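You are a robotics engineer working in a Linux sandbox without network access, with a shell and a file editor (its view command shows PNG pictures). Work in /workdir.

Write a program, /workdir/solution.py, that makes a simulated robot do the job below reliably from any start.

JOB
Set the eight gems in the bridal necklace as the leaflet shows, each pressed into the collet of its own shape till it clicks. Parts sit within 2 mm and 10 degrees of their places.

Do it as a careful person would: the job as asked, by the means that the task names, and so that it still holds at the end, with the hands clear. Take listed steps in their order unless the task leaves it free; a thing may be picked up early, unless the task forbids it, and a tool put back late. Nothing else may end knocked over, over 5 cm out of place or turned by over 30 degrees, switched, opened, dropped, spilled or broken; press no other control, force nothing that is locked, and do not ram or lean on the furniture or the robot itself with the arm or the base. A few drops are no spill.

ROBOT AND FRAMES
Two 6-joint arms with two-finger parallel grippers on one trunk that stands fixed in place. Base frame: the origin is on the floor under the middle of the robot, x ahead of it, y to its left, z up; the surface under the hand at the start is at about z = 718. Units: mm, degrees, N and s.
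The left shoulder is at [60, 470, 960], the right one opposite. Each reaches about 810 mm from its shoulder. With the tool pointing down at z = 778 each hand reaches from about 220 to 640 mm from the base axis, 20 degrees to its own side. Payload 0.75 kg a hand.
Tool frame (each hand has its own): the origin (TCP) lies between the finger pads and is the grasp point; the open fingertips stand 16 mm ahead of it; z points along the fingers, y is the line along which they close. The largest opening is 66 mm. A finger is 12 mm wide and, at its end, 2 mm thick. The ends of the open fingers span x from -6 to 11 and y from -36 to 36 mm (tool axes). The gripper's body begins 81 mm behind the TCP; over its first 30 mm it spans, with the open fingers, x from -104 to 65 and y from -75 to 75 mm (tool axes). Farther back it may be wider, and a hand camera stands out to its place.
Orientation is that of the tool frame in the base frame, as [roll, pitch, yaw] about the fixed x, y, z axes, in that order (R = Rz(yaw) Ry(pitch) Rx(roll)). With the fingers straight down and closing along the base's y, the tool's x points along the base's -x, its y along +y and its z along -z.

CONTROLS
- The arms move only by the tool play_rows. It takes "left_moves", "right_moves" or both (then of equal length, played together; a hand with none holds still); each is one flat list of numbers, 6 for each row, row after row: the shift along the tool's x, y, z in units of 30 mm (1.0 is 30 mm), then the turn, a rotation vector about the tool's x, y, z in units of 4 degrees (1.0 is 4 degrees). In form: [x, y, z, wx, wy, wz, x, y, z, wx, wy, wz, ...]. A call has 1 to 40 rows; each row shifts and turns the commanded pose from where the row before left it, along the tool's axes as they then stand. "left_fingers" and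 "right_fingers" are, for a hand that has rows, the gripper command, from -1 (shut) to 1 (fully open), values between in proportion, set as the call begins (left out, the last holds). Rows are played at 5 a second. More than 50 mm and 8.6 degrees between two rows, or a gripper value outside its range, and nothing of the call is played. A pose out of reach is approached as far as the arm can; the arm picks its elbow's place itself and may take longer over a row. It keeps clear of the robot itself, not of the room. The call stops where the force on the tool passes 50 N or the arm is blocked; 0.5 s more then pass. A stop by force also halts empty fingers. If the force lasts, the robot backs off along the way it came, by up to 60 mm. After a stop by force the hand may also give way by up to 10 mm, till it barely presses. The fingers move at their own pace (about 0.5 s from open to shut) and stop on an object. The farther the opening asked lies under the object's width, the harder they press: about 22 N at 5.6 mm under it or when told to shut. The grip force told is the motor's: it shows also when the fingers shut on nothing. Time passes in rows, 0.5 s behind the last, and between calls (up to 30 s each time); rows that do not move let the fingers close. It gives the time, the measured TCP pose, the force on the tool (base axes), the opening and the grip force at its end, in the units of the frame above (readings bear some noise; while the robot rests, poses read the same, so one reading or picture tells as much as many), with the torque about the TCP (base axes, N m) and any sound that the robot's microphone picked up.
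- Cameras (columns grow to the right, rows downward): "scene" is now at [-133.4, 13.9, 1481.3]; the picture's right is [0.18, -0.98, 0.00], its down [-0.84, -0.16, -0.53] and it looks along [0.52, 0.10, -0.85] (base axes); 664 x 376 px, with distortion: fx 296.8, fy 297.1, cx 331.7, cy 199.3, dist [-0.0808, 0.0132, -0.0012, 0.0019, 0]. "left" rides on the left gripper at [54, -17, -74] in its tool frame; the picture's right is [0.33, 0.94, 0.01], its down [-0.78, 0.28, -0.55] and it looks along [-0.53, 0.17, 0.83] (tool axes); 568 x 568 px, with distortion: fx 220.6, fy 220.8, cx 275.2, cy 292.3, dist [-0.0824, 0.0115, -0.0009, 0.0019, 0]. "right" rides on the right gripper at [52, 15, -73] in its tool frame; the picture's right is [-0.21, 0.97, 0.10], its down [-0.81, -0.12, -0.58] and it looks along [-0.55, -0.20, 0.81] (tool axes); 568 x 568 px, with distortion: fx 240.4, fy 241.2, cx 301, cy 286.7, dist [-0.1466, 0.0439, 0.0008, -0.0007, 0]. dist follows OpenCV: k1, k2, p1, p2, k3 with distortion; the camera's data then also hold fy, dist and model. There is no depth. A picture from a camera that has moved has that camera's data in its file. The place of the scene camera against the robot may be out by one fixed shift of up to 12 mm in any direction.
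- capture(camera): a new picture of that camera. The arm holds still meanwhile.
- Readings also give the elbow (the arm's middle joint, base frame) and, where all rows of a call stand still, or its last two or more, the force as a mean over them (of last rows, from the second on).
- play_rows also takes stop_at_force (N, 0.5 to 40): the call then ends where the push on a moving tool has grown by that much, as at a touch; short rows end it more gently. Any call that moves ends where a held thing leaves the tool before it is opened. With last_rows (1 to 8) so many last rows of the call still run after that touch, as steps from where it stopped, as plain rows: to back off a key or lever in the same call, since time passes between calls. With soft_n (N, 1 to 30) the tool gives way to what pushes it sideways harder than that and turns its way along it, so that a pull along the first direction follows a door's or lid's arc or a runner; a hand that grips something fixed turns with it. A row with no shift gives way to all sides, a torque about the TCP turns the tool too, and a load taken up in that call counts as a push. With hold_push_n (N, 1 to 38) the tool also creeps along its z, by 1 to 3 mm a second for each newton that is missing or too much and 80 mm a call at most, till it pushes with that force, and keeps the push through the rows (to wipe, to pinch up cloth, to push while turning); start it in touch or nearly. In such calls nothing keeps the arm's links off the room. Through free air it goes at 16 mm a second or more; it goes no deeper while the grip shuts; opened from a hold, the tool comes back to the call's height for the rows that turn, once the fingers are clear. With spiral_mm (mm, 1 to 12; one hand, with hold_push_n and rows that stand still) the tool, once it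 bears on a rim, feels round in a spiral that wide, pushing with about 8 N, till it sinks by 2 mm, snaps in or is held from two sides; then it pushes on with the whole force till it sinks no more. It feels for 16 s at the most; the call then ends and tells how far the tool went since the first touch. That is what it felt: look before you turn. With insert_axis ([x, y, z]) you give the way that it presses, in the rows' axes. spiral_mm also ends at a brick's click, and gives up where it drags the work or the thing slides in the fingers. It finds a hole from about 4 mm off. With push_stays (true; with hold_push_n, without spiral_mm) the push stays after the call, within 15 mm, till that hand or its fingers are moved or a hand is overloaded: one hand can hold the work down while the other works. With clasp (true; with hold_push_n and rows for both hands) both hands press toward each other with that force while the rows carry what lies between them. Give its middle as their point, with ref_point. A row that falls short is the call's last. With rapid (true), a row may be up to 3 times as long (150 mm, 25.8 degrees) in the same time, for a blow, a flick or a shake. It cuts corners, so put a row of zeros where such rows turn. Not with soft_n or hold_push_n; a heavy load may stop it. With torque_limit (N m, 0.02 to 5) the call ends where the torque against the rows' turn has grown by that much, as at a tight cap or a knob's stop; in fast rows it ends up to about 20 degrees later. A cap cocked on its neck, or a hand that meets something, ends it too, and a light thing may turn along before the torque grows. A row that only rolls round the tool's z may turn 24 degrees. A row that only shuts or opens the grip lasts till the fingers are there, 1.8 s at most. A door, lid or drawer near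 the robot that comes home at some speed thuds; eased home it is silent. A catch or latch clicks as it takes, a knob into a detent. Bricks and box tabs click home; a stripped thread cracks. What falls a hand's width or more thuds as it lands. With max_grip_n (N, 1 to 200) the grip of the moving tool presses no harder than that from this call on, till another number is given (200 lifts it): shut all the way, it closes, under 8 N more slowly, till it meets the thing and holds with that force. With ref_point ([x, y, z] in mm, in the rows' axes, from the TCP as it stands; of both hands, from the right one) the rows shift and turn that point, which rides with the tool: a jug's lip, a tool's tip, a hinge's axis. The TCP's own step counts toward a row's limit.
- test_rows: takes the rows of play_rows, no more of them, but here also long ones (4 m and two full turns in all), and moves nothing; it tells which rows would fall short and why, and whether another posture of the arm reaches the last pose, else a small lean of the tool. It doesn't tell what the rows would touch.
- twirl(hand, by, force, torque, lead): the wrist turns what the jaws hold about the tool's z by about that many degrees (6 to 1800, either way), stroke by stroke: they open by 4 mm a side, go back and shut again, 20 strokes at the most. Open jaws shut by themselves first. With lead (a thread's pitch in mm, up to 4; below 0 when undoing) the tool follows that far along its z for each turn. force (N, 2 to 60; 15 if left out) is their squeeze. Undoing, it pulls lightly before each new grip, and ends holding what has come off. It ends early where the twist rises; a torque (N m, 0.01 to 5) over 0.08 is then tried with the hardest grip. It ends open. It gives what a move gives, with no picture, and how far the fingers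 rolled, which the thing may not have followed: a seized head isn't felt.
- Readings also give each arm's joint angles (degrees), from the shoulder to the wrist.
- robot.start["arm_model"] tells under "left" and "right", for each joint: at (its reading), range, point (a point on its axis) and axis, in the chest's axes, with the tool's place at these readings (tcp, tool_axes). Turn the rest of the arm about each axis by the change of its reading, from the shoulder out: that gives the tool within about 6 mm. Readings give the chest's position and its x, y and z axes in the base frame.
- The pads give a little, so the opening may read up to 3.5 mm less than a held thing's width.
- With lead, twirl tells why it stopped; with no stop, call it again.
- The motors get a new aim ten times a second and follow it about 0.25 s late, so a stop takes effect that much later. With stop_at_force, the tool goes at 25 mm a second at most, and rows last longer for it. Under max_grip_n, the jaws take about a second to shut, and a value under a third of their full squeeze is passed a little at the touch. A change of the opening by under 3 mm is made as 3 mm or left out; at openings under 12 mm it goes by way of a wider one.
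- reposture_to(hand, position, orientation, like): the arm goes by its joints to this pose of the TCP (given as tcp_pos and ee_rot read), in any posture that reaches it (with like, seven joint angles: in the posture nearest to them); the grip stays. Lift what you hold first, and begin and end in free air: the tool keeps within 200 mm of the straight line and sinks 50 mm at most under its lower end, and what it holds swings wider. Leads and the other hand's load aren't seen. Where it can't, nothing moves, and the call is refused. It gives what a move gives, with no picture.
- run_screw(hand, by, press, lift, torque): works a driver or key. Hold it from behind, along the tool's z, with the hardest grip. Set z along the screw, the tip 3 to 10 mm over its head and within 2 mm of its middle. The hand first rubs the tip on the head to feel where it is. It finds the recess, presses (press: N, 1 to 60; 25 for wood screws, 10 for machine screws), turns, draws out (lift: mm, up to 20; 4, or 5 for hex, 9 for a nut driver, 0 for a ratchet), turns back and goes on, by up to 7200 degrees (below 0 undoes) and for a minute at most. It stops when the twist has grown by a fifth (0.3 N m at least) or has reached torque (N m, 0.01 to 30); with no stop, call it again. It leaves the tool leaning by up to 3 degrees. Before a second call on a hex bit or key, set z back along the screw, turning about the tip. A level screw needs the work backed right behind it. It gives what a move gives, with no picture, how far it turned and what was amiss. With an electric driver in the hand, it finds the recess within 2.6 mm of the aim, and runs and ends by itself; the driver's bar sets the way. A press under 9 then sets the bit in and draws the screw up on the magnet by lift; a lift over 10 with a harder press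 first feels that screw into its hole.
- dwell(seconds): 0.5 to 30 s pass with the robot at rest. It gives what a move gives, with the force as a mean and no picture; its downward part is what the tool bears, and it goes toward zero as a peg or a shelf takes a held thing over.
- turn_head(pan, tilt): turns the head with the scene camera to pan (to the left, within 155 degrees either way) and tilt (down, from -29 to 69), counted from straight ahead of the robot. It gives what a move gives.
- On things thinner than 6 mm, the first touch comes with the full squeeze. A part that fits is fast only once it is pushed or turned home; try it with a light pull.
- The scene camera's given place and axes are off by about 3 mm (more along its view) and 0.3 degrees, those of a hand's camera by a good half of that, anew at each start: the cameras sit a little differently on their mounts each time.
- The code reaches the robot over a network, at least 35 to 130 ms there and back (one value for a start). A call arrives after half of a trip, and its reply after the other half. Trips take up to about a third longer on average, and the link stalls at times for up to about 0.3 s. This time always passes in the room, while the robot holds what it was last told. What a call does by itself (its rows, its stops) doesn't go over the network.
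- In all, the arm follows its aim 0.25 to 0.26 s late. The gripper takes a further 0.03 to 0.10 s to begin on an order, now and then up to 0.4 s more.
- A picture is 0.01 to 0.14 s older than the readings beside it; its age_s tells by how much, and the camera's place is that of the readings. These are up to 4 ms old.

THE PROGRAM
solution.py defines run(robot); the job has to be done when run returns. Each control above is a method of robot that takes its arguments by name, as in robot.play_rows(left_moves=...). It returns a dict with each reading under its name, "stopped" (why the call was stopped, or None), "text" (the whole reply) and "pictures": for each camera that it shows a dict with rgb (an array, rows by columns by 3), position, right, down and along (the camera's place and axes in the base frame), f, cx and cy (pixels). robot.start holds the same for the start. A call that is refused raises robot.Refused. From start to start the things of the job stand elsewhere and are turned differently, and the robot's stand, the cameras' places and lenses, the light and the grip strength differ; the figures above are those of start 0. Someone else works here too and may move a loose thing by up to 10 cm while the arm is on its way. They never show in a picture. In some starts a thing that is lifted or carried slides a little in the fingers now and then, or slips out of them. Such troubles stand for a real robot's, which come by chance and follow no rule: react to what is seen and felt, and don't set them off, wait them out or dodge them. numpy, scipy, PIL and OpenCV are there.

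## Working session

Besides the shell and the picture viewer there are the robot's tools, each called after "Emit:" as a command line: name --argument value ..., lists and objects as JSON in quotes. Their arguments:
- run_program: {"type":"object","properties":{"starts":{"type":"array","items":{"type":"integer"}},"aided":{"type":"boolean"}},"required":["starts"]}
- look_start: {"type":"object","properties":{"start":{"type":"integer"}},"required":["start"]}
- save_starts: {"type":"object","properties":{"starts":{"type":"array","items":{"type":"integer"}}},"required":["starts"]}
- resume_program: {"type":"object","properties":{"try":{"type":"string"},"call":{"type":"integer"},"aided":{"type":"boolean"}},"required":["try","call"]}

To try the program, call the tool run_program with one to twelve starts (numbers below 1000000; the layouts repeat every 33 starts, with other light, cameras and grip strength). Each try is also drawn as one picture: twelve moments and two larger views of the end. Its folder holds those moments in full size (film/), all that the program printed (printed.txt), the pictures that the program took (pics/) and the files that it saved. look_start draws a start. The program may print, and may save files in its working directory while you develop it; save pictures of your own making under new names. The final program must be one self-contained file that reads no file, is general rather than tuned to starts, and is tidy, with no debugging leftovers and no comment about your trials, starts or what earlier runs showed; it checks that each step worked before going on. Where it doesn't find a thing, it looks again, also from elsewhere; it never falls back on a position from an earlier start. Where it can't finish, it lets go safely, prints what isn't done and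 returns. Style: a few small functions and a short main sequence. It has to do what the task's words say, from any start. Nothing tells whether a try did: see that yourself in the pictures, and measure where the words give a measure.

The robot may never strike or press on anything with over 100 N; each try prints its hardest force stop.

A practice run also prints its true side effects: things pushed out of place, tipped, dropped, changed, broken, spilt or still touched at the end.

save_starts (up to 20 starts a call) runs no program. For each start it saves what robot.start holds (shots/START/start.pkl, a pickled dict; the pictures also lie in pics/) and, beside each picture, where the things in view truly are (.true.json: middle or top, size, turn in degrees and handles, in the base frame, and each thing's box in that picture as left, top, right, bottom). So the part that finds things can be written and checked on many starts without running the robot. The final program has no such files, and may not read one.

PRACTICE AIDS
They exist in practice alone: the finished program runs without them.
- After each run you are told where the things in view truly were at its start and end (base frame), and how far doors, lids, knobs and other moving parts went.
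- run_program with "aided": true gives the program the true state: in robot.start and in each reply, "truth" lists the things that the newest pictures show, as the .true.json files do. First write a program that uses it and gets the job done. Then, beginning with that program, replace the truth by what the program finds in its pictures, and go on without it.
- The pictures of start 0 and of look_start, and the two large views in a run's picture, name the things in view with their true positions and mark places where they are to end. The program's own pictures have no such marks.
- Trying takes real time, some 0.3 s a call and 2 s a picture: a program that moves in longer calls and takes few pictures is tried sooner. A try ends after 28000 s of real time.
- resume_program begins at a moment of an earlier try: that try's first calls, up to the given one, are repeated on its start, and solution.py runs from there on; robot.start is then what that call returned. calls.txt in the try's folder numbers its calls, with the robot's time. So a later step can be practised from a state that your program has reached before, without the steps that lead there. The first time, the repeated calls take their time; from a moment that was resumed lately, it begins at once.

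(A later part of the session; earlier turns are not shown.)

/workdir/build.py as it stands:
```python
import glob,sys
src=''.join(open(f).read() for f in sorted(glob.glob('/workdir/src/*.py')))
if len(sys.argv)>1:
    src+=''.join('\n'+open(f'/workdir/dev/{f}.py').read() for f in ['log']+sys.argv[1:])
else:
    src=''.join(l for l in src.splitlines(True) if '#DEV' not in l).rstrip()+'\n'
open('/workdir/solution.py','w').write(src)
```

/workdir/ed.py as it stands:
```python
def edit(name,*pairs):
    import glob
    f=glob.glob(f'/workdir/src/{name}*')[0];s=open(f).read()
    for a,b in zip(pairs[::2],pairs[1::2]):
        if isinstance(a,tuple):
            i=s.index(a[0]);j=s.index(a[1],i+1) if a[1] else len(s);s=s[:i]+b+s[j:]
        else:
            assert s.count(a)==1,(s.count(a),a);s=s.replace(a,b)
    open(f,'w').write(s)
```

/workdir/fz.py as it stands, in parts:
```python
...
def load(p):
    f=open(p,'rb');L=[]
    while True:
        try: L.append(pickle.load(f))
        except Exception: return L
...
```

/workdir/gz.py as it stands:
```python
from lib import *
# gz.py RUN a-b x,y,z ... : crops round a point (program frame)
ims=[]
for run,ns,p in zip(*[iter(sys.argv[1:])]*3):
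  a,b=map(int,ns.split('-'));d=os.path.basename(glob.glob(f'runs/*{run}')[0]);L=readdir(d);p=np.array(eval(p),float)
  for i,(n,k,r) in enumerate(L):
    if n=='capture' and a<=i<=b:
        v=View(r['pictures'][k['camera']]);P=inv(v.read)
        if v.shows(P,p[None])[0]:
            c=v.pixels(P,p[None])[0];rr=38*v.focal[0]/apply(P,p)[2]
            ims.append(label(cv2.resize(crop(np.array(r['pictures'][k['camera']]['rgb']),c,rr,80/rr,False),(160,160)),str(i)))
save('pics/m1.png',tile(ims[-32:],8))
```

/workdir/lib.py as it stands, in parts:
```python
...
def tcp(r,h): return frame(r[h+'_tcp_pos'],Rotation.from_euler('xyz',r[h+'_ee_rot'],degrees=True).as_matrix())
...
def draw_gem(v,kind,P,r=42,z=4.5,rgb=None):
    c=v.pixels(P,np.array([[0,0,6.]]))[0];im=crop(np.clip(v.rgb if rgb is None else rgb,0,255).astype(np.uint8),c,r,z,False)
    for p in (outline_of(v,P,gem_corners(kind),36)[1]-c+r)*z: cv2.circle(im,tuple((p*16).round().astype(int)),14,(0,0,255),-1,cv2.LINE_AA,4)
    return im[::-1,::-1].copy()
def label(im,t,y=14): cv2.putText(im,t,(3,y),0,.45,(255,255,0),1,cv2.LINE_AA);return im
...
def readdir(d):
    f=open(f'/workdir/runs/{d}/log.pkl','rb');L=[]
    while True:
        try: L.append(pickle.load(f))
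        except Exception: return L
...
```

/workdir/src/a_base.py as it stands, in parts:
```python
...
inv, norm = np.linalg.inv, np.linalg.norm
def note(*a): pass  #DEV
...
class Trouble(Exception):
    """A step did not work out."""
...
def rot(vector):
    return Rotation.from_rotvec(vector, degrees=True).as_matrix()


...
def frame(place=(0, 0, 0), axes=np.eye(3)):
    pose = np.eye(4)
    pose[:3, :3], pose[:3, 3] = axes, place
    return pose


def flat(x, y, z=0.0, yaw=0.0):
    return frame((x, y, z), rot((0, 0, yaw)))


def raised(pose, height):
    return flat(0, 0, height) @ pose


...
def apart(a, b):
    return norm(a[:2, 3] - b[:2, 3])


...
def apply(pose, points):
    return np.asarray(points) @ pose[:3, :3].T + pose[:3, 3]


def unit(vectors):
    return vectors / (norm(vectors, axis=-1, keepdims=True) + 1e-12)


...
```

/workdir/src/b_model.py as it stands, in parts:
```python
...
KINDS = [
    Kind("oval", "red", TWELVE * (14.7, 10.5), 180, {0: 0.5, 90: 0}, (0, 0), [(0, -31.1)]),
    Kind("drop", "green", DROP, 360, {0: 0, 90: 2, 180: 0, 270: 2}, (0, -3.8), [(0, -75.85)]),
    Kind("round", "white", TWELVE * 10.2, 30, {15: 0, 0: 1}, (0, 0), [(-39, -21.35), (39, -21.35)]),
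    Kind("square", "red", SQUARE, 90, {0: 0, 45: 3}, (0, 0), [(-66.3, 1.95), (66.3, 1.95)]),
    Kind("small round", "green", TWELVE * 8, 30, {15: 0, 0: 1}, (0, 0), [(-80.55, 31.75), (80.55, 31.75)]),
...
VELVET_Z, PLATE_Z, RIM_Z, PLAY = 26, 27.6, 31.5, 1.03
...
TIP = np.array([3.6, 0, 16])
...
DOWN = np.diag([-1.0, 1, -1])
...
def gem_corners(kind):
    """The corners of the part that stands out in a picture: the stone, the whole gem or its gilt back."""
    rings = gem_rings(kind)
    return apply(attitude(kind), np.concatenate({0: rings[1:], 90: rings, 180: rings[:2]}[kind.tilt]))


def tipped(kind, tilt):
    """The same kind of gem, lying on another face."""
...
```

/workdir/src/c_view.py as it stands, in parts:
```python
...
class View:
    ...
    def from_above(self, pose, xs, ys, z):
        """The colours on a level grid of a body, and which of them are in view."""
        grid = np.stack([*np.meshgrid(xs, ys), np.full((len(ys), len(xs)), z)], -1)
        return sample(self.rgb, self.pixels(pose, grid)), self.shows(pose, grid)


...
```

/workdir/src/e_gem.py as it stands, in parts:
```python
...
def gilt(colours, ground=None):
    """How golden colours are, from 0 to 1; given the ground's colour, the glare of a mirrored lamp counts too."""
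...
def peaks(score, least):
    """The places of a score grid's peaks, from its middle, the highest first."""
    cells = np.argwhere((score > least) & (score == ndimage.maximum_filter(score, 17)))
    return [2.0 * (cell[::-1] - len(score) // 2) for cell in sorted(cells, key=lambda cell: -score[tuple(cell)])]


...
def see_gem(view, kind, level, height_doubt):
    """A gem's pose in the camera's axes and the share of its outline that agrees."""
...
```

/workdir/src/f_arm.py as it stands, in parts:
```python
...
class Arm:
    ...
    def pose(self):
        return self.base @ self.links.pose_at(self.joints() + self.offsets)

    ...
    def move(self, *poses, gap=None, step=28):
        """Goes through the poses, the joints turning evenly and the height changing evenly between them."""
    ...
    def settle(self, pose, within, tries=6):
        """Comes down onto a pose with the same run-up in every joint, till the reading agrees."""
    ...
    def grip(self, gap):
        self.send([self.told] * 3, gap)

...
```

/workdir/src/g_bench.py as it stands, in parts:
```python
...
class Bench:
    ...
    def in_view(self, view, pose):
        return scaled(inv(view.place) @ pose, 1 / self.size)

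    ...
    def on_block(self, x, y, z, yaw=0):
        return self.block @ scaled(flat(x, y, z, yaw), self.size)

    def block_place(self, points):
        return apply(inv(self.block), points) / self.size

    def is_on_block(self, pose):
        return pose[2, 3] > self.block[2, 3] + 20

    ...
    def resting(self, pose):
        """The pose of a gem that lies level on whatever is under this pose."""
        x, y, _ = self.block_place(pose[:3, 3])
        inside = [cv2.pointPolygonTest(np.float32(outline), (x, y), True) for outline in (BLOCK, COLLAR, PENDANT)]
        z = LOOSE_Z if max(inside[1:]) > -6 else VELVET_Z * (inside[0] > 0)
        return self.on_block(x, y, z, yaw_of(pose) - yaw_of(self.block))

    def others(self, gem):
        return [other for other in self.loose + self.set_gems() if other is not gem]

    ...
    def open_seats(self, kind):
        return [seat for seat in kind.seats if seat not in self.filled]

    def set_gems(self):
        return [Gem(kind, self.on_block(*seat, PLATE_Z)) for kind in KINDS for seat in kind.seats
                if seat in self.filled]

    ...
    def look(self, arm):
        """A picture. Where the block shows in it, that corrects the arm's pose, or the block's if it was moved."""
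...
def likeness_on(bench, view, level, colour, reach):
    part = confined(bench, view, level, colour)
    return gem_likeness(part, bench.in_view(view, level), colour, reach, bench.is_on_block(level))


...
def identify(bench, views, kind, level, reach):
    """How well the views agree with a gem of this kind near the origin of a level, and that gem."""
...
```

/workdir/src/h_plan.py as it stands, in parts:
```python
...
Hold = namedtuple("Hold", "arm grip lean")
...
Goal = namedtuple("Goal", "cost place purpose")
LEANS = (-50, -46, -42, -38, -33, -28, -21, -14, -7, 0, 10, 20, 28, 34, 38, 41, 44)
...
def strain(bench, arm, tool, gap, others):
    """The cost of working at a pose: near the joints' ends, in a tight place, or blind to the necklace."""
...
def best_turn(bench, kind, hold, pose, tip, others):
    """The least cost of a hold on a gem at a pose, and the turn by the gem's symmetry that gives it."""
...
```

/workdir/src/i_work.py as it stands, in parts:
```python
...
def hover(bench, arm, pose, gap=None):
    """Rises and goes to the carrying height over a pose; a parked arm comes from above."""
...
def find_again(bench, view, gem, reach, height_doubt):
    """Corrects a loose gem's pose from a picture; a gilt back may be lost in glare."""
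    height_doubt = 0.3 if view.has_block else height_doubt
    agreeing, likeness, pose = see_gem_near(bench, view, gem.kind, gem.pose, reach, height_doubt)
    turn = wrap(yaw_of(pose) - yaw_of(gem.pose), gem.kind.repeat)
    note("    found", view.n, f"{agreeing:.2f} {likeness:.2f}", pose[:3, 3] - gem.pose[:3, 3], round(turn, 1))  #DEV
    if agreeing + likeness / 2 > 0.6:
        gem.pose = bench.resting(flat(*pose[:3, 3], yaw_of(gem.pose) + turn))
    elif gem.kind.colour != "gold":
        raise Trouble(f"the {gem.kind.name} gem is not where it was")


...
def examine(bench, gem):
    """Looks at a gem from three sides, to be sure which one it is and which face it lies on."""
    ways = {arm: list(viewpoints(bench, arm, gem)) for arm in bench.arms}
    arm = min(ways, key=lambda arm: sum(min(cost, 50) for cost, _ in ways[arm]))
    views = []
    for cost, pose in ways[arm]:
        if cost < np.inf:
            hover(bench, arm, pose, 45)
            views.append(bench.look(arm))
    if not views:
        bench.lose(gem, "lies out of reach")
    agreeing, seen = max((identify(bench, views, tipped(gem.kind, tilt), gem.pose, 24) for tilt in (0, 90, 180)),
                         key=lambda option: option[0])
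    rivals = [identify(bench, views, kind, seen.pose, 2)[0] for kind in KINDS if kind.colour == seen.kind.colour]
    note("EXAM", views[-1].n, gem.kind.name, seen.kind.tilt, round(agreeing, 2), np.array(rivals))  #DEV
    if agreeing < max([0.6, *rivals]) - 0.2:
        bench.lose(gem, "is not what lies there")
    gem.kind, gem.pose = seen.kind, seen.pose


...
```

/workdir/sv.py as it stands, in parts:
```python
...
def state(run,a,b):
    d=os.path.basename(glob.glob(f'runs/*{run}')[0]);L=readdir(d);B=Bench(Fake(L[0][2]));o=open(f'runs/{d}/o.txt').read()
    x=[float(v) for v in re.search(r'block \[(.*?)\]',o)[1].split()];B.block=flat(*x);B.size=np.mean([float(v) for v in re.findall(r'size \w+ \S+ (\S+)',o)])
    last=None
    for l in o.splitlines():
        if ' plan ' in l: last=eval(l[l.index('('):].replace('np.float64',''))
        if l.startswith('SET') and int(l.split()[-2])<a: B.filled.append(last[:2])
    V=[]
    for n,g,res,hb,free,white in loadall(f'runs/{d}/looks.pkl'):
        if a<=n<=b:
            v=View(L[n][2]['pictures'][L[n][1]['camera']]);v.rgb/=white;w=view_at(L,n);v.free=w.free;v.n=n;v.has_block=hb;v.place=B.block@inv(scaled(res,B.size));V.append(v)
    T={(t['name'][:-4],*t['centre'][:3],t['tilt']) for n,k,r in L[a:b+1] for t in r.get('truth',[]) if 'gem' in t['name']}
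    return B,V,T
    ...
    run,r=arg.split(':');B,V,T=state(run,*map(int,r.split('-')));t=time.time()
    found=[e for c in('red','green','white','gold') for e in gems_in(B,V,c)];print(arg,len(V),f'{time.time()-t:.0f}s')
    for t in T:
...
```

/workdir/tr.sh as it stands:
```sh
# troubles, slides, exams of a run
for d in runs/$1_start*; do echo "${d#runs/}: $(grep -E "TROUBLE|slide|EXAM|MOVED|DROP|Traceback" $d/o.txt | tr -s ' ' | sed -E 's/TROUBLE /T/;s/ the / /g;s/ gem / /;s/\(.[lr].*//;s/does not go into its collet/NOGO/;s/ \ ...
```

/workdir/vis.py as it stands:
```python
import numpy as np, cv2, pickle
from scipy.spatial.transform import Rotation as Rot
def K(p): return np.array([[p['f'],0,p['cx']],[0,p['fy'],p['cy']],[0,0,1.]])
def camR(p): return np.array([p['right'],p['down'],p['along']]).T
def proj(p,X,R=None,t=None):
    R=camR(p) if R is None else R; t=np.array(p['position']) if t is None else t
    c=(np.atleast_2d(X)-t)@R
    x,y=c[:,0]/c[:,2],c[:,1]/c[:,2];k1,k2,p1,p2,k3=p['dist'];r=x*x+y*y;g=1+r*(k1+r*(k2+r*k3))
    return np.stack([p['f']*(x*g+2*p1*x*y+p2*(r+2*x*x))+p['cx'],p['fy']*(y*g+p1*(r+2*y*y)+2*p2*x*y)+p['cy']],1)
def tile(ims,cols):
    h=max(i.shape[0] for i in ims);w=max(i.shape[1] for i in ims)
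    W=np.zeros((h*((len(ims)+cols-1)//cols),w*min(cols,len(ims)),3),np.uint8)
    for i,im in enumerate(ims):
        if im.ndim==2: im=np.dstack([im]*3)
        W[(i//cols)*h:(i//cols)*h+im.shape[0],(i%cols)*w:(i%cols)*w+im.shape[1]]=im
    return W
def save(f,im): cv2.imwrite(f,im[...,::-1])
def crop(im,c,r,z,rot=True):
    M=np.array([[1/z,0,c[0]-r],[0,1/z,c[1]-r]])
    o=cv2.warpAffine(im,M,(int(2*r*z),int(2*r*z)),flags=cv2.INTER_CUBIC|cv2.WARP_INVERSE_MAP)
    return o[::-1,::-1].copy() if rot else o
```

```bash
cd /workdir && export OMP_NUM_THREADS=1; cat > t54.py <<'E'
from sv import *
import lib
C=[c for c in pickle.load(open('/tmp/round.pkl','rb')) if c[3][0]!='h'];R=pickle.load(open('/tmp/r.pkl','rb'));K=KINDS[2]
def t(view,kind,level):
    r,g,bl=np.moveaxis(16*np.sqrt(view.rgb+5),-1,0);w=r-bl
    return bl+4*(w-2*np.maximum(w-22,0))
lib.tinted=t
ok=[i for i,c in enumerate(C) if not c[0].startswith('024')]
print('worse',[(C[i][0],C[i][1],R[i,0,0].round(2),R[i,3,0].round(2)) for i in ok if R[i,3,0]<R[i,0,0]-.15])
ims=[]
for i in sorted(ok,key=lambda i:R[i,3,0])[:12]:
    d,n,P,text,v=C[i];v.rgb=np.float32(v.rgb);v.free=np.float32(v.free);Q,a=see_gem(v,K,P,.3);r=19*v.focal[0]/P[2,3]
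    ims.append(label(cv2.resize(draw_gem(v,K,Q,r,100/r),(200,200)),f'{d[:3]}_{d[9:]} {n} {R[i,0,0]:.2f} {a:.2f}'))
save('pics/m1.png',tile(ims,6))
E
python t54.py | sed 's/np.float64//g'
```

```text
worse [('019_start121', 182, (0.89), (0.72)), ('019_start121', 197, (0.92), (0.73)), ('020_start142', 157, (0.95), (0.55)), ('026_start142', 170, (0.84), (0.69)), ('026_start4', 200, (1.0), (0.81))]
```

View /workdir/pics/m1.png

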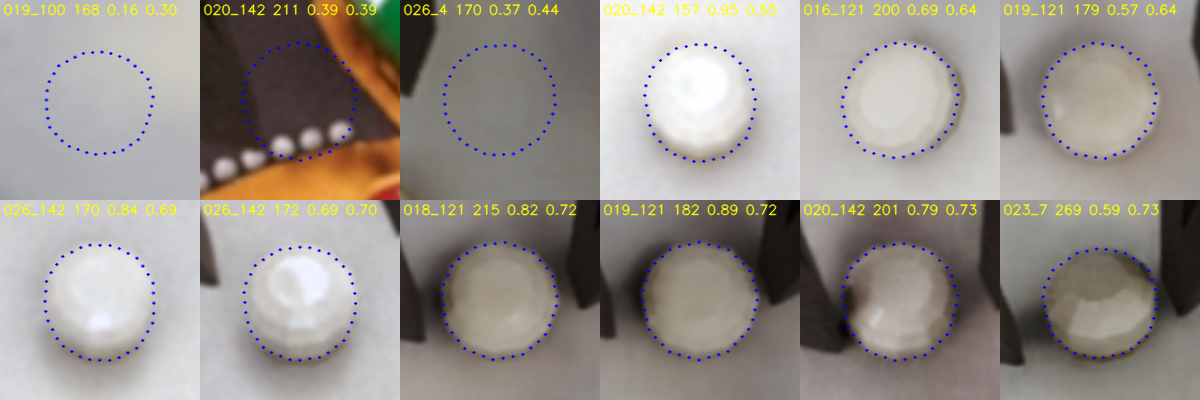

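```bash
cd /workdir && export OMP_NUM_THREADS=1; python - <<'E'
from ed import edit
edit('e_',('    red, green, blue = np.moveaxis(view.rgb, -1, 0)\n    tint','def gilding_misfit'),'''    red, green, blue = np.moveaxis(view.rgb, -1, 0)
    if kind.colour == "white":
        warmth = np.sqrt(red + 5) - np.sqrt(blue + 5)
        return 16 * (np.sqrt(blue + 5) - 3 * abs(warmth - 1.4))
    tint = green - red if kind.colour == "green" else red - green - 0.6 * np.maximum(green - blue, 0)
    return 16 * np.sqrt(np.maximum(tint, 0) + 5)


''')
edit('g_',('def gems_in','def likeliest'),'''def spots(bench, views, colour):
    """Where the views show something of this colour: the level there, its votes and the views that show it."""
    for height, reach in ((0, 400 if colour == "gold" else 480), (VELVET_Z, 120)):
        grids = [likeness_on(bench, view, bench.on_block(0, 0, height), colour, reach) for view in views]
        votes = sum(valid * (ndimage.maximum_filter(score, 7) - 0.35) for score, valid in grids)
        votes = ndimage.gaussian_filter(votes, 1.5)
        for x, y in peaks(votes, 0.1)[:5]:
            cell = int(y + reach) // 2, int(x + reach) // 2
            seen = [view for view, (_, valid) in zip(views, grids) if valid[cell]]
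            yield bench.on_block(x, y, height), votes[cell], seen or views


def gems_in(bench, views, tilts, known=()):
    """The gems, beside the known ones, that the spots in the views may be, each with a measure of sureness."""
    kinds = [tipped(kind, tilt) for kind in KINDS if bench.open_seats(kind) for tilt in tilts]
    for colour in sorted({kind.colour for kind in kinds}):
        for (level, votes, seen), kind in itertools.product(spots(bench, views, colour), kinds):
            if kind.colour != colour or any(apart(gem.pose, level) < 14 for gem in known):
                continue
            agreeing, gem = identify(bench, seen, kind, level, 10)
            doubts = sum(decoy.kind.name == kind.name and apart(decoy.pose, gem.pose) < 12 for decoy in bench.decoys)
            gem.in_doubt = agreeing < 0.8 or bench.is_on_block(level)
            gem.info = (votes, agreeing, len(seen))  #DEV
            yield votes * agreeing ** 2 * (agreeing / 4 if bench.is_on_block(level) else 1) / (1 + 2 * doubts), gem


''','''        found = []
        for colours in (("red", "green", "white"), ("gold",)):
            found += [entry for colour in colours for entry in gems_in(bench, views, colour)]
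''','''        found, bench.loose = [], []
        for tilts in ((0,), (90, 180)):
            found += gems_in(bench, views, tilts, [gem for gem in bench.loose if not gem.in_doubt])
''')
edit('i_','''    arm.settle(raised(gem.pose @ touch, 5), (1, 1, 2), tries=3)
''','''    arm.settle(flat(*-2.5 * unit(shift[:2, 3]), 5) @ gem.pose @ touch, (1, 1, 2), tries=3)
''')
E
sed -i "s/found=\[e for c in('red','green','white','gold') for e in gems_in(B,V,c)\]/found=list(gems_in(B,V,(0,)));found+=gems_in(B,V,(90,180),[g for g in likeliest(B,found,.3) if not g.in_doubt])/" sv.py
python sv.py 023_start142:69-85 023_start7:68-84 026_start113:234-251 020_start142:212-229 2>&1 | sed 's/np.float64//g;s/array//g' > o1.txt & python sv.py 023_start100:283-299 023_start100:485-501  023_start100:485-537 2>&1 | sed 's/np.float64//g;s/array//g'; wait; cat o1.txt
```

```text
023_start100:283-299 8 12s
  true ('square', 490.0, 99.0, 758.0, 90) [('sq', 90, (0.03), ([2.06, 0.4 , 4.  ])), ('sq', 0, (0.01), ([2.06, 0.28, 4.  ]))]
  false []
023_start100:485-501 8 12s
  true ('square', 363.0, 226.0, 756.0, 90) [('sq', 90, (0.04), ([1.17, 0.52, 3.  ])), ('sm', 180, (0.03), ([0.74, 0.52, 3.  ]))]
  false []
023_start100:485-537 24 30s
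  true ('square', 363.0, 226.0, 756.0, 90) [('sq', 90, (0.18), ([3.02, 0.62, 8.  ])), ('sm', 180, (0.06), ([2.2 , 0.48, 8.  ]))]
  false []
023_start142:69-85 8 22s
  true ('oval', 456.0, 132.0, 728.0, 180) [('ov', 180, (0.51), ([1.02, 0.7 , 4.  ])), ('sm', 180, (0.36), ([1.02, 0.6 , 4.  ]))]
  false []
023_start7:68-84 8 25s
  true ('oval', 498.0, 149.0, 734.0, 0) [('ov', 0, (0.28), ([0.31, 0.95, 5.  ])), ('sq', 0, (0.16), ([0.31, 0.71, 5.  ]))]
  false []
026_start113:234-251 8 11s
  true ('round', 478.0, -44.0, 746.0, 180) [('ro', 180, (0.24), ([1.47, 0.86, 4.  ])), ('sm', 180, (0.15), ([1.47, 0.75, 4.  ]))]
  false []
020_start142:212-229 8 14s
  false [('sm', 0, ([182., 116.,   0.]), (2.3)), ('sm', 0, ([190., -17.,   0.]), (2.16)), ('sq', 0, ([ 77., 142.,   0.]), (1.35)), ('sq', 0, ([-163., -124.,    0.]), (0.74))]
```

```bash
cd /workdir && export OMP_NUM_THREADS=1; python - <<'E'
from ed import edit
edit('g_','(-45, 230, 0.2), (45, 80, 0.05)','(-45, 230, 0.1), (45, 80, 0.02)')
E
cat > t55.py <<'E'
from lib import *
for d in sorted(glob.glob('runs/0*_start*')):
    if not os.path.exists(d+'/o.txt') or d[5:8]<sys.argv[1]: continue
    o=open(d+'/o.txt').read()
    if 'held thing' not in o and 'slipped' not in o: continue
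    x=[float(v) for v in re.search(r'block \[(.*?)\]',o)[1].split()];B=flat(*x);L=readdir(d[5:])
    for i,(n,k,r) in enumerate(L):
        if n=='play_rows' and 'held thing' in str(r['stopped']):
            s='left' if 'left_moves' in k else 'right';j=max(j for j in range(i) if L[j][1].get(s+'_fingers')==-1)
            tip=lambda r:apply(inv(B)@tcp(r,s),TIP).round()
            print(d[5:],i,'row',re.search(r'row (\d+)',r['stopped'])[1],'/',len(k[s+'_moves'])//6,'calls since grip',i-j,f"dt {r['time']-L[j][2]['time']:.1f}",'from',tip(L[j][2]),'at',tip(r),'force',L[j][2][s+'_finger_force'])
E
python t55.py 010
```

```text
018_start116 417 row 15 / 17 calls since grip 2 dt 4.0 from [-265.   38.    7.] at [-80.  -2.  57.] force 32.7
018_start116 1417 row 8 / 8 calls since grip 84 dt 128.3 from [235. -71.   9.] at [61. 23. 43.] force 33.6
019_start100 163 row 40 / 40 calls since grip 2 dt 9.3 from [299. -22.  -5.] at [168. -43.  49.] force 33.1
020_start142 207 row 9 / 12 calls since grip 2 dt 3.0 from [ 127. -148.    2.] at [ 17. -53.  52.] force 26.3
020_start146 279 row 8 / 8 calls since grip 17 dt 25.1 from [ 22. 154.   2.] at [-47. -31.  31.] force 33.0
020_start158 213 row 26 / 40 calls since grip 38 dt 62.5 from [ -73. -148.   -1.] at [104. -57.  43.] force 32.9
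026_start113 225 row 6 / 11 calls since grip 3 dt 11.0 from [ 21. 157.  12.] at [ 41. -17.  50.] force 33.1
026_start142 68 row 7 / 12 calls since grip 17 dt 41.2 from [-237.   25.   -0.] at [-106.  -59.   56.] force 26.2
```

```bash
cd /workdir && cat > dev/exp11.py <<'E'
_carry = carry; _plan = plan; _done = set(); _L = LEANS
def plan(bench, gem, by=False):
    if len(bench.filled) in _done: return _plan(bench, gem, by)
    holds = [Hold(*h) for h in itertools.product(bench.arms, gem.kind.grips, (-46, -42, 38, 41, 44))]
    (c, turn), h = min(((best_turn(bench, gem.kind, h, gem.pose, np.eye(4), bench.others(gem)), h) for h in holds), key=lambda w: w[0])
    return (c, h, turn, Goal(0, (0, 0, 26, 0), 'rest')) if c < 9 else _plan(bench, gem, by)
def carry(bench, arm, gem, goal):
    if len(bench.filled) in _done: return _carry(bench, arm, gem, goal)
    _done.add(len(bench.filled))
    rng = np.random.default_rng(int(abs(gem.pose[0, 3]) * 100))
    seats = [s for k in KINDS for s in k.seats]; best = None
    for _ in range(600):
        x, y = seats[rng.integers(8)] + rng.uniform(-12, 12, 2)
        p = bench.on_block(x, y, rng.uniform(54, 64), rng.uniform(0, 360)) @ frame(axes=rot((0, rng.uniform(-62, 52), 0)) @ DOWN) @ frame(-TIP)
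        up = (p @ inv(gem.grasp))[2, 2]
        if strain(bench, arm, p, 30, bench.others(gem)) < 9 and (best is None or up < best[0]): best = up, p
    p = best[1]
    hover(bench, arm, raised(p, 10)); arm.move(p); gem.pose = bench.resting(arm.pose() @ inv(gem.grasp)); arm.grip(45); arm.grip(45); arm.look()
    note('DROP', arm.robot.n, gem.kind.name[:2], [(t['tilt'], *bench.block_place(np.array(t['centre'])).round().astype(int).tolist()) for t in arm.robot.last['truth'] if t['name'] == gem.kind.name + ' gem' and norm(t['centre'][:2] - gem.pose[:2, 3]) < 50])
    raise Trouble('dropped')
E
python build.py exp11
```

```text
(no output)
```

Emit:
run_program --starts '[0,2,5,11,99,104]' --aided true

```text
start 0: the program ran to its end; ended at 490 s after 233 calls; force stops 0; side effects: none; picture: runs/027_start0/film.png
truly, at the start (base frame, mm): oval gem middle [507.0, 188.0, 724.0], turned 64.0 degrees; drop gem middle [440.0, -264.0, 724.0], turned 7.0 degrees; round gem middle [440.0, 281.0, 724.0], turned -122.0 degrees; round gem middle [580.0, 188.0, 724.0], turned 172.0 degrees; square gem middle [513.0, -144.0, 724.0], turned -154.0 degrees; square gem middle [590.0, 116.0, 724.0], turned 71.0 degrees; small round gem middle [381.0, -196.0, 724.0], turned -145.0 degrees; small round gem middle [264.0, -181.0, 724.0], turned -171.0 degrees; necklace setting block middle [427.0, 39.0, 733.0], turned -93.0 degrees
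truly, at the end (base frame, mm): oval gem middle [399.0, 39.0, 751.0], turned -93.0 degrees; drop gem middle [385.0, 78.0, 750.0], turned -178.0 degrees; round gem middle [440.0, 281.0, 724.0], turned -122.0 degrees; round gem middle [580.0, 188.0, 724.0], turned 172.0 degrees; square gem middle [513.0, -144.0, 724.0], turned -154.0 degrees; square gem middle [590.0, 116.0, 724.0], turned 71.0 degrees; small round gem middle [381.0, -196.0, 724.0], turned -145.0 degrees; small round gem middle [264.0, -181.0, 724.0], turned -171.0 degrees; scrap tray middle [494.0, 484.0, 733.0], turned -43.0 degrees
Stopped: no drop gem is to be seen. Not set: drop, round, round, square, square, small round, small round

start 2: the program ran to its end; ended at 1110 s after 513 calls; force stops 0; side effects: necklace stone on the floor; picture: runs/027_start2/film.png
truly, at the start (base frame, mm): oval gem middle [426.0, -324.0, 725.0], turned 20.0 degrees; drop gem middle [306.0, 126.0, 725.0], turned -65.0 degrees; round gem middle [550.0, -156.0, 725.0], turned -164.0 degrees; round gem middle [419.0, -380.0, 725.0], turned -84.0 degrees; square gem middle [500.0, 12.0, 725.0], turned 45.0 degrees; square gem middle [451.0, 72.0, 725.0], turned -131.0 degrees; small round gem middle [267.0, 76.0, 725.0], turned 88.0 degrees; small round gem middle [395.0, 166.0, 725.0], turned 175.0 degrees; necklace setting block middle [364.0, -81.0, 733.0], turned -87.0 degrees; leaflet middle [741.0, -117.0, 855.0], turned -86.0 degrees; scrap tray middle [453.0, 359.0, 733.0], turned -91.0 degrees
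truly, at the end (base frame, mm): oval gem middle [338.0, -81.0, 751.0], turned -88.0 degrees; drop gem middle [296.0, -84.0, 751.0], turned -87.0 degrees; round gem middle [349.0, -117.0, 751.0], turned -29.0 degrees; square gem middle [500.0, 12.0, 725.0], turned 45.0 degrees; square gem middle [451.0, 72.0, 725.0], turned -131.0 degrees; small round gem middle [267.0, 76.0, 725.0], turned 88.0 degrees; small round gem middle [395.0, 166.0, 725.0], turned 175.0 degrees; scrap tray middle [453.0, 359.0, 733.0], turned -91.0 degrees; knurled dome nut middle [281.0, 695.0, 782.0], turned -59.0 degrees; minute hand middle [298.0, 704.0, 772.0], turned -59.0 degrees; hour hand middle [291.0, 700.0, 764.0], turned -59.0 degrees; knurled ring nut middle [281.0, 695.0, 755.0], turned -59.0 degrees; stained dial middle [281.0, 695.0, 755.0], turned -59.0 degrees; onyx clock case middle [276.0, 691.0, 750.0], turned -59.0 degrees; necklace setting block middle [367.0, -79.0, 733.0], turned -86.0 degrees
Stopped: no round gem is to be seen. Not set: round, square, square, small round, small round

start 5: the program ran to its end; ended at 1364 s after 620 calls; force stops 0; side effects: necklace stone on the floor; picture: runs/027_start5/film.png
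truly, at the start (base frame, mm): oval gem middle [340.0, 236.0, 732.0], turned 173.0 degrees; drop gem middle [526.0, 90.0, 732.0], turned -141.0 degrees; round gem middle [470.0, -229.0, 732.0], turned 82.0 degrees; round gem middle [478.0, 117.0, 732.0], turned -78.0 degrees; square gem middle [552.0, -70.0, 732.0], turned -26.0 degrees; square gem middle [383.0, -254.0, 732.0], turned -107.0 degrees; small round gem middle [322.0, -276.0, 732.0], turned 95.0 degrees; small round gem middle [254.0, 30.0, 732.0], turned 26.0 degrees; necklace setting block middle [394.0, -62.0, 741.0], turned -87.0 degrees; leaflet middle [727.0, -80.0, 865.0], turned -90.0 degrees
truly, at the end (base frame, mm): oval gem middle [364.0, -67.0, 758.0], turned 97.0 degrees; drop gem middle [322.0, -70.0, 758.0], turned -85.0 degrees; round gem middle [371.0, -30.0, 758.0], turned -116.0 degrees; square gem middle [383.0, -254.0, 732.0], turned -107.0 degrees; small round gem middle [322.0, -276.0, 732.0], turned 95.0 degrees; small round gem middle [254.0, 30.0, 732.0], turned 26.0 degrees; scrap tray middle [474.0, 441.0, 739.0], turned -56.0 degrees; minute hand middle [320.0, 657.0, 781.0], turned -94.0 degrees; hour hand middle [312.0, 658.0, 772.0], turned -94.0 degrees; knurled ring nut middle [300.0, 658.0, 763.0], turned -94.0 degrees; stained dial middle [300.0, 658.0, 764.0], turned -94.0 degrees; onyx clock case middle [294.0, 659.0, 758.0], turned -94.0 degrees; necklace setting block middle [394.0, -65.0, 741.0], turned -86.0 degrees
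Stopped: no round gem is to be seen. Not set: round, square, square, small round, small round

start 11: the program ran to its end; ended at 1546 s after 706 calls; force stops 0; side effects: none; picture: runs/027_start11/film.png
truly, at the start (base frame, mm): oval gem middle [523.0, 35.0, 727.0], turned -6.0 degrees; drop gem middle [440.0, -368.0, 727.0], turned -1.0 degrees; round gem middle [391.0, 174.0, 727.0], turned 48.0 degrees; round gem middle [276.0, -376.0, 727.0], turned 150.0 degrees; square gem middle [271.0, 55.0, 727.0], turned 87.0 degrees; square gem middle [389.0, -310.0, 727.0], turned 53.0 degrees; small round gem middle [455.0, 43.0, 727.0], turned -36.0 degrees; small round gem middle [481.0, -360.0, 727.0], turned 167.0 degrees; necklace setting block middle [398.0, -153.0, 736.0], turned -98.0 degrees; leaflet middle [738.0, -230.0, 844.0], turned -87.0 degrees
truly, at the end (base frame, mm): oval gem middle [369.0, -147.0, 755.0], turned 84.0 degrees; drop gem middle [364.0, -390.0, 729.0], turned 54.0 degrees; round gem middle [391.0, 174.0, 727.0], turned 48.0 degrees; round gem middle [276.0, -376.0, 727.0], turned 150.0 degrees; square gem middle [271.0, 55.0, 727.0], turned 87.0 degrees; square gem middle [323.0, -303.0, 727.0], turned 52.0 degrees; small round gem middle [481.0, -360.0, 727.0], turned 167.0 degrees; necklace setting block middle [400.0, -152.0, 736.0], turned -98.0 degrees; knurled ring nut middle [488.0, 628.0, 754.0], turned -58.0 degrees; stained dial middle [488.0, 628.0, 755.0], turned -58.0 degrees; onyx clock case middle [484.0, 625.0, 750.0], turned -58.0 degrees; scrap tray middle [591.0, 327.0, 735.0], turned -122.0 degrees
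Stopped: a drop gem could not be set. Not set: drop, round, round, square, square, small round, small round

start 99: the program ran to its end; ended at 1926 s after 890 calls; force stops 0; side effects: none; picture: runs/027_start99/film.png
truly, at the start (base frame, mm): oval gem middle [507.0, 188.0, 724.0], turned 64.0 degrees; drop gem middle [441.0, -264.0, 724.0], turned 7.0 degrees; round gem middle [440.0, 281.0, 724.0], turned -122.0 degrees; round gem middle [580.0, 188.0, 724.0], turned 172.0 degrees; square gem middle [513.0, -144.0, 724.0], turned -154.0 degrees; square gem middle [590.0, 116.0, 724.0], turned 71.0 degrees; small round gem middle [381.0, -196.0, 724.0], turned -145.0 degrees; small round gem middle [264.0, -181.0, 724.0], turned -171.0 degrees; necklace setting block middle [427.0, 39.0, 733.0], turned -93.0 degrees; leaflet middle [773.0, -60.0, 860.0], turned -101.0 degrees; scrap tray middle [494.0, 484.0, 733.0], turned -43.0 degrees
truly, at the end (base frame, mm): oval gem middle [397.0, 42.0, 751.0], turned -95.0 degrees; drop gem middle [354.0, 45.0, 751.0], turned -94.0 degrees; round gem middle [409.0, 80.0, 751.0], turned -124.0 degrees; round gem middle [404.0, 4.0, 751.0], turned 57.0 degrees; square gem middle [379.0, 66.0, 751.0], turned 169.0 degrees; square gem middle [433.0, 105.0, 751.0], turned -2.0 degrees; small round gem middle [381.0, -196.0, 724.0], turned -145.0 degrees; small round gem middle [264.0, -181.0, 724.0], turned -171.0 degrees; scrap tray middle [494.0, 484.0, 733.0], turned -43.0 degrees
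Stopped: no square gem is to be seen. Not set: square, small round, small round

start 104: the program ran to its end; ended at 294 s after 124 calls; force stops 0; side effects: none; picture: runs/027_start104/film.png
truly, at the start (base frame, mm): oval gem middle [340.0, 236.0, 732.0], turned 173.0 degrees; drop gem middle [526.0, 90.0, 732.0], turned -141.0 degrees; round gem middle [470.0, -229.0, 732.0], turned 82.0 degrees; round gem middle [478.0, 117.0, 732.0], turned -78.0 degrees; square gem middle [552.0, -70.0, 732.0], turned -26.0 degrees; square gem middle [383.0, -254.0, 732.0], turned -107.0 degrees; small round gem middle [322.0, -276.0, 732.0], turned 95.0 degrees; small round gem middle [254.0, 30.0, 732.0], turned 26.0 degrees; necklace setting block middle [394.0, -62.0, 741.0], turned -87.0 degrees; leaflet middle [727.0, -80.0, 865.0], turned -90.0 degrees
truly, at the end (base frame, mm): oval gem middle [400.0, 17.0, 760.0], turned -91.0 degrees; drop gem middle [526.0, 90.0, 732.0], turned -141.0 degrees; round gem middle [470.0, -229.0, 732.0], turned 82.0 degrees; round gem middle [478.0, 117.0, 732.0], turned -78.0 degrees; square gem middle [552.0, -70.0, 732.0], turned -26.0 degrees; square gem middle [383.0, -254.0, 732.0], turned -107.0 degrees; small round gem middle [322.0, -276.0, 732.0], turned 95.0 degrees; small round gem middle [254.0, 30.0, 732.0], turned 26.0 degrees; scrap tray middle [474.0, 441.0, 739.0], turned -56.0 degrees; knurled dome nut middle [300.0, 658.0, 791.0], turned -94.0 degrees; minute hand middle [320.0, 657.0, 781.0], turned -94.0 degrees; hour hand middle [312.0, 658.0, 772.0], turned -94.0 degrees; knurled ring nut middle [300.0, 658.0, 763.0], turned -94.0 degrees; stained dial middle [300.0,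 658.0, 764.0], turned -94.0 degrees; onyx clock case middle [294.0, 659.0, 758.0], turned -94.0 degrees; necklace setting block middle [395.0, -63.0, 741.0], turned -87.0 degrees
Stopped: no oval gem is to be seen. Not set: oval, drop, round, round, square, square, small round, small round
```

```bash
cd /workdir && ./tr.sh 027 | sed -E 's/T[0-9]+ dropped;//g;s/is not what lies there/LOST/g;s/is not where it was/GONE/g;s/was not between fingers/MISS/g;s/EXAM /E/g;s/DROP /\n  D/g'
```

```text
027_start0: 
  D59 ov [(0, -25, -31, 42)];E65 oval 0 0.86;T130 drop GONE; BLOCK MOVED 133 [429.72 27.23 714.51] -94;E137 drop 0 0.27;T137 drop LOST; BLOCK MOVED 140 [430.46 35.42 714.51] -93;
  D172 dr [(162, -42, -50, 37)];E179 drop 90 0.04;T179 drop LOST;
027_start104: 
  D62 ov [(162, -84, 10, 33)];E69 oval 0 0.0;T69 oval LOST;
027_start11: 
  D57 ov [(0, -59, -60, 39)];E64 oval 0 0.76;
  D110 dr;E117 drop 0 0.0;T117 drop LOST;E142 drop 90 0.2;T142 drop LOST;E185 drop 90 0.39;T185 drop LOST;E228 drop 90 0.22;T228 drop LOST;E270 drop 180 0.26;T270 drop LOST;E313 drop 90 0.4;T313 drop LOST;E355 drop 90 0.21;T355 drop LOST;E416 drop 90 0.46;T416 drop LOST;E459 drop 90 0.56;T459 drop LOST;E500 drop 90 0.48;T500 drop LOST;E542 drop 90 0.4;T542 drop LOST;E585 drop 90 0.35;T585 drop LOST;E645 drop 180 0.31;T645 drop LOST;E705 drop 90 0.32;T705 drop LOST;
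027_start2:  BLOCK MOVED 36 [374.5 -74.79 711.67] -88; BLOCK MOVED 40 [366.07 -77.93 711.67] -88; BLOCK MOVED 42 [374.31 -79.55 711.67] -89;
  D58 ov;E64 oval 90 0.04;T64 oval LOST; BLOCK MOVED 71 [367.34 -76.54 711.67] -88; BLOCK MOVED 78 [376. -75.72 711.67] -88; BLOCK MOVED 80 [368.87 -77.5 711.67] -88; BLOCK MOVED 102 [377.26 -73.45 711.67] -88;E107 oval 180 0.85; BLOCK MOVED 121 [371.83 -78.13 711.67] -88;E139 oval 180 0.84;E163 oval 90 0.65;E185 oval 90 0.7;E211 oval 90 0.63;E244 oval 0 0.93; BLOCK MOVED 282 [367.1 -70.54 711.67] -87;
  D296 dr; BLOCK MOVED 299 [373.57 -74.62 711.67] -88;E304 drop 90 0.05;T304 drop LOST; BLOCK MOVED 313 [365.11 -75.21 711.67] -88; BLOCK MOVED 316 [370.63 -80.52 711.67] -88;E329 drop 0 0.96;
  D374 ro [(14, 31, -44, 46)];E381 round 0 0.78; BLOCK MOVED 433 [379.55 -76.1 711.67] -89;
  D452 ro; BLOCK MOVED 458 [372.88 -78.4 711.67] -88;E458 round 90 0.27;T458 round LOST; BLOCK MOVED 467 [366.42 -74.92 711.67] -88; BLOCK MOVED 470 [370.97 -80.36 711.67] -88; BLOCK MOVED 479 [367. -73.76 711.67] -88; BLOCK MOVED 488 [368.89 -82.7 711.67] -88;
027_start5: 
  D63 ov [(90, -56, -70, 26)];E70 oval 0 0.0;T70 oval LOST;E113 oval 90 0.74;T149 left arm stopped: it fell short;E155 oval 0 0.95;
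  D204 dr [(180, -94, -12, 22)];E210 drop 90 0.05;T210 drop LOST;E271 drop 180 0.44;E304 drop 180 0.95;E337 drop 180 0.95;E361 drop 90 0.64;E389 drop 90 0.65;E420 drop 0 0.91;
  D467 ro;E473 round 0 0.1;T473 round LOST;T566 round lies out of reach; BLOCK MOVED 583 [391.54 -68.15 735.74] -88; BLOCK MOVED 592 [390.29 -58.95 735.74] -87; BLOCK MOVED 595 [395.07 -65.14 735.74] -87;
027_start99: 
  D61 ov [(180, -49, -81, 34)];E68 oval 0 0.13;T68 oval LOST; BLOCK MOVED 94 [424.04 39.29 717.01] -95; BLOCK MOVED 97 [435.52 35.71 717.01] -95;E110 oval 180 0.89; BLOCK MOVED 113 [426.82 39.05 717.01] -95; BLOCK MOVED 134 [433.62 33.13 717.01] -95;E138 oval 180 0.74;E164 oval 90 0.71;E189 oval 90 0.6;E214 oval 0 0.8;
  D261 dr [(180, -58, 27, 34)];E268 drop 180 0.57;E297 drop 180 0.86;E324 drop 180 0.85;E351 drop 90 0.48;E381 drop 90 0.56;E407 drop 0 0.91;
  D476 ro [(9, -84, -31, 36)];E482 round 0 0.82;
  D540 ro;E547 round 0 0.21;T547 round LOST; BLOCK MOVED 554 [429. 39.39 717.01] -95; BLOCK MOVED 559 [435.64 34.21 717.01] -95;
  D609 sq [(162, -28, -62, 36)];E617 square 90 0.1;T617 square LOST; BLOCK MOVED 623 [429.73 39.58 717.01] -95; BLOCK MOVED 628 [436.43 34.83 717.01] -95; BLOCK MOVED 641 [430.15 40.6 717.01] -95; BLOCK MOVED 646 [436.12 33.24 717.01] -95;E677 square 0 0.06;T677 square LOST; BLOCK MOVED 683 [431.21 38.95 717.01] -95; BLOCK MOVED 706 [436.79 33.05 717.01] -95; BLOCK MOVED 760 [431.77 39.26 717.01] -95; BLOCK MOVED 783 [435.49 33.2 717.01] -95;E814 square 0 0.45;T821 square GONE;E827 square 0 0.41;T829 square GONE;E835 square 0 0.3;T835 square LOST; BLOCK MOVED 842 [430.54 39.17 717.01] -95; BLOCK MOVED 847 [435.96 34.26 717.01] -95; BLOCK MOVED 860 [431.35 39.62 717.01] -95; BLOCK MOVED 865 [436.88 33.23 717.01] -95; BLOCK MOVED 880 [431.39 37.58 717.01] -95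;
```

```bash
cd /workdir && export OMP_NUM_THREADS=1; python - <<'E'
from lib import *
L=readdir('027_start11');print([t for t in L[459][2]['truth'] if 'drop' in t['name']])
E
grep -E "EXAM (459|500)" runs/027_start11/o.txt; python gz.py 027_start0 173-190 385,78,750 027_start104 63-80 400,17,760 027_start99 610-626 379,66,751 027_start11 448-459 364,-390,729
```

```text
[{'name': 'drop gem', 'centre': [364.0, -390.0, 729.0], 'size': [22.0, 32.0, 13.0], 'yaw': 54.0, 'tilt': 90, 'foot_top_z': [713.0, 745.0]}]
EXAM 459 drop 90 0.56 [0.2  0.98]
EXAM 500 drop 90 0.48 [0.3  0.97]
```

View /workdir/pics/m1.png

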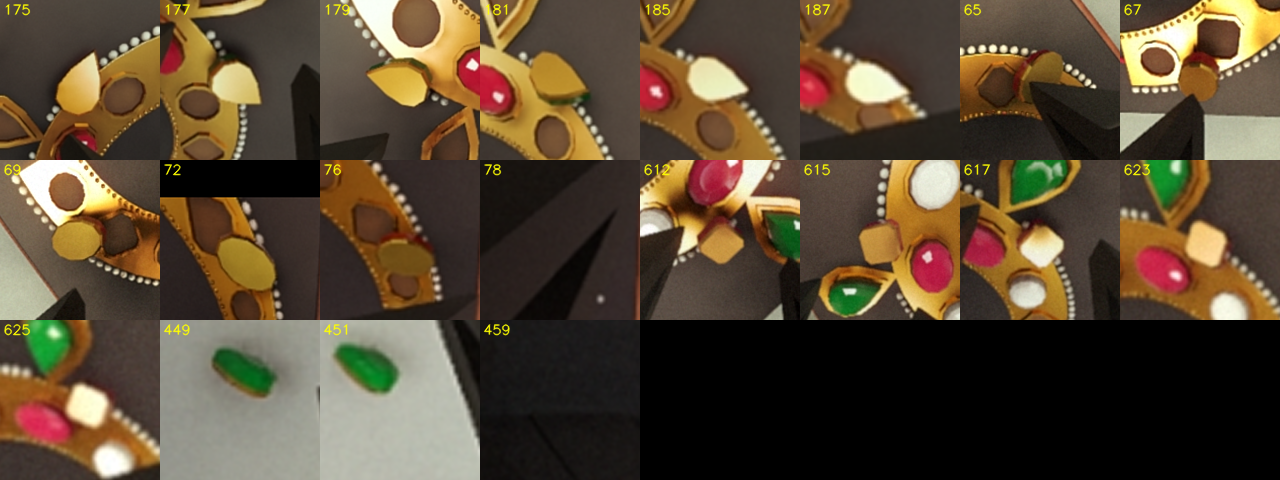

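```bash
cd /workdir && export OMP_NUM_THREADS=1; cat > t56.py <<'E'
from sv import *
ims=[]
for arg in sys.argv[1:]:
    run,r=arg.split(':');B,V,T=state(run,*map(int,r.split('-')));steps=np.arange(-125,126)
    Ls=[v.from_above(B.in_view(v,B.block),steps,steps,40) for v in V if v.has_block]
    G=np.array([gilt(c,np.zeros(3)) for c,_ in Ls]);W=np.array([w for _,w in Ls])
    m=((G*W).sum(0)/(W.sum(0)+.3))**3
    im=cv2.cvtColor((m*255).astype(np.uint8),cv2.COLOR_GRAY2RGB)
    for t in T:
        if t[4]>100: cv2.circle(im,tuple((B.block_place(np.array(t[1:4]))[:2]+125).astype(int).tolist()),22,(255,0,0),1)
    ims.append(label(im[::-1].copy(),f'{arg[9:]} {len(Ls)}'))
save('pics/m1.png',tile(ims,4))
E
python t56.py 027_start0:173-179 027_start0:180-196 027_start104:63-69 027_start104:70-86 027_start99:610-617 027_start99:618-635 027_start99:62-68 027_start99:262-268
```

```text
(no output)
```

View /workdir/pics/m1.png

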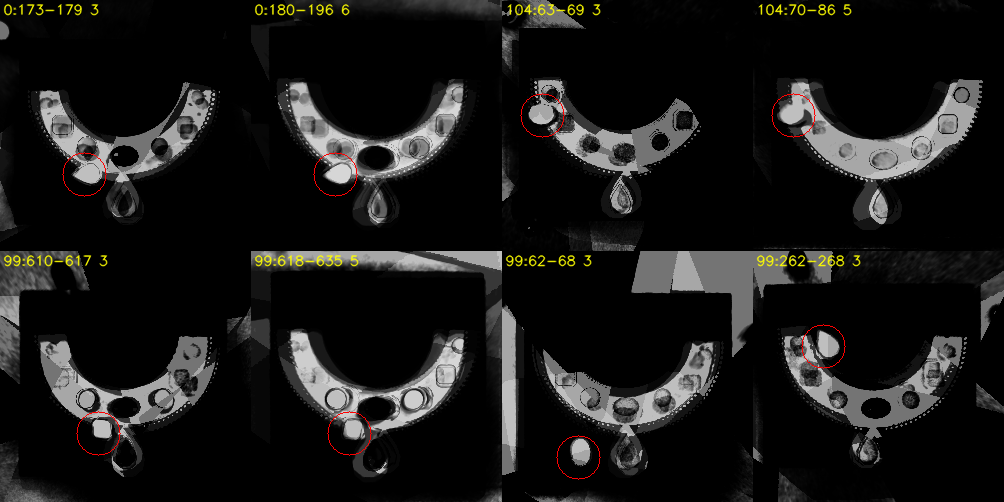

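```bash
cd /workdir && export OMP_NUM_THREADS=1; cat > t57.py <<'E'
from sv import *
def overturned(bench, views, kind):
    steps = np.arange(-135, 136)
    layers = [view.from_above(bench.in_view(view, bench.block), steps, steps, 40) for view in views if view.has_block]
    def mean(feature):
        return sum(valid * feature(colours) for colours, valid in layers) / (sum(valid for _, valid in layers) + 0.3)
    def edges(colours):
        return np.minimum(norm(np.gradient(np.sqrt(colours), axis=(0, 1)), axis=(0, 3)), 1)
    gold, sharp, tries = mean(lambda colours: gilt(colours, np.zeros(3))), mean(edges), []
    for gem in bench.set_gems():
        gold[np.hypot(*np.meshgrid(*(steps - bench.block_place(gem.pose[:3, 3])[:2, None]))) < 8] = 0
    for yaw in range(0, kind.repeat, 10):
        corners = apply(flat(20, 20, 0, yaw), gem_corners(kind))[:len(kind.outline), :2]
        back = cv2.fillPoly(np.zeros((41, 41), np.float32), [np.int32(corners * 16)], 1, shift=4)
        inner = cv2.erode(back, None, iterations=2)
        rim = cv2.morphologyEx(back, cv2.MORPH_GRADIENT, cv2.getStructuringElement(cv2.MORPH_CROSS,(3,3)))
        score = np.prod([cv2.filter2D(image, -1, pattern) for image, pattern in ((gold**3, inner / inner.sum()), (sharp, rim / rim.sum() - inner / inner.sum()))], 0)
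        tries.append(score)
    return np.array(tries),sharp
ims=[]
for arg in sys.argv[1:]:
    run,r,k=arg.split(':');B,V,T=state(run,*map(int,r.split('-')))
    S,sharp=overturned(B,V,tipped(KINDS[int(k)],180));m=S.max(0)
    print(arg,[B.block_place(np.array(t[1:4]))[:2].round() for t in T if t[4]>100],[(p/2,round(float(m[int(p[1]/2+135),int(p[0]/2+135)]),2)) for p in peaks(m,.02)[:3]])
    ims.append(label(cv2.cvtColor((sharp*255).astype(np.uint8),cv2.COLOR_GRAY2RGB)[::-1].copy(),arg[9:]))
save('pics/m1.png',tile(ims[:4],4))
E
python t57.py 027_start0:173-179:1 027_start0:180-196:1 027_start104:63-69:0 027_start104:70-86:0 027_start99:610-617:3 027_start99:618-635:3 027_start99:62-68:0 027_start99:262-268:1 026_start113:234-251:2 027_start104:70-86:4 027_start0:20-44:4 027_start0:20-44:2| sed 's/array//g'
```

```text
027_start0:173-179:1 [([-41., -49.])] [(([-40., -49.]), 0.43), (([-62., -17.]), 0.18), (([ 16., -40.]), 0.15)]
027_start0:180-196:1 [([-41., -49.])] [(([-40., -49.]), 0.65), (([-72.,  21.]), 0.2), (([75., 10.]), 0.2)]
027_start104:63-69:0 [([-84.,  10.])] [(([-86.,  11.]), 0.41), (([ 51., -13.]), 0.16), (([ 16., -34.]), 0.15)]
027_start104:70-86:0 [([-84.,  10.])] [(([-85.,  12.]), 0.41), (([88., 12.]), 0.22), (([  6., -34.]), 0.17)]
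027_start99:610-617:3 [([-26., -57.])] [(([-24., -52.]), 0.43), (([ 21., -38.]), 0.18), (([-56., -27.]), 0.16)]
027_start99:618-635:3 [([-26., -57.])] [(([-24., -53.]), 0.52), (([70.,  1.]), 0.24), (([-72.,  16.]), 0.22)]
027_start99:62-68:0 [([-49., -81.])] [(([-47., -75.]), 0.37), (([-55., -22.]), 0.17), (([58., 93.]), 0.15)]
027_start99:262-268:1 [([-55.,  31.])] [(([-52.,  34.]), 0.46), (([ 47., -26.]), 0.16), (([-11., -72.]), 0.14)]
026_start113:234-251:2 [([ 9., 29.])] [(([ 6., 24.]), 0.58), (([73., 15.]), 0.22), (([-54.,  -6.]), 0.2)]
027_start104:70-86:4 [([-84.,  10.])] [(([-91.,  11.]), 0.32), (([83., 30.]), 0.28), (([53., -5.]), 0.27)]
027_start0:20-44:4 [] [(([54., -5.]), 0.23), (([-71.,  24.]), 0.21), (([ 31., -38.]), 0.18)]
027_start0:20-44:2 [] [(([74., 16.]), 0.18), (([ 27., -20.]), 0.16), (([ 31., -37.]), 0.16)]
```

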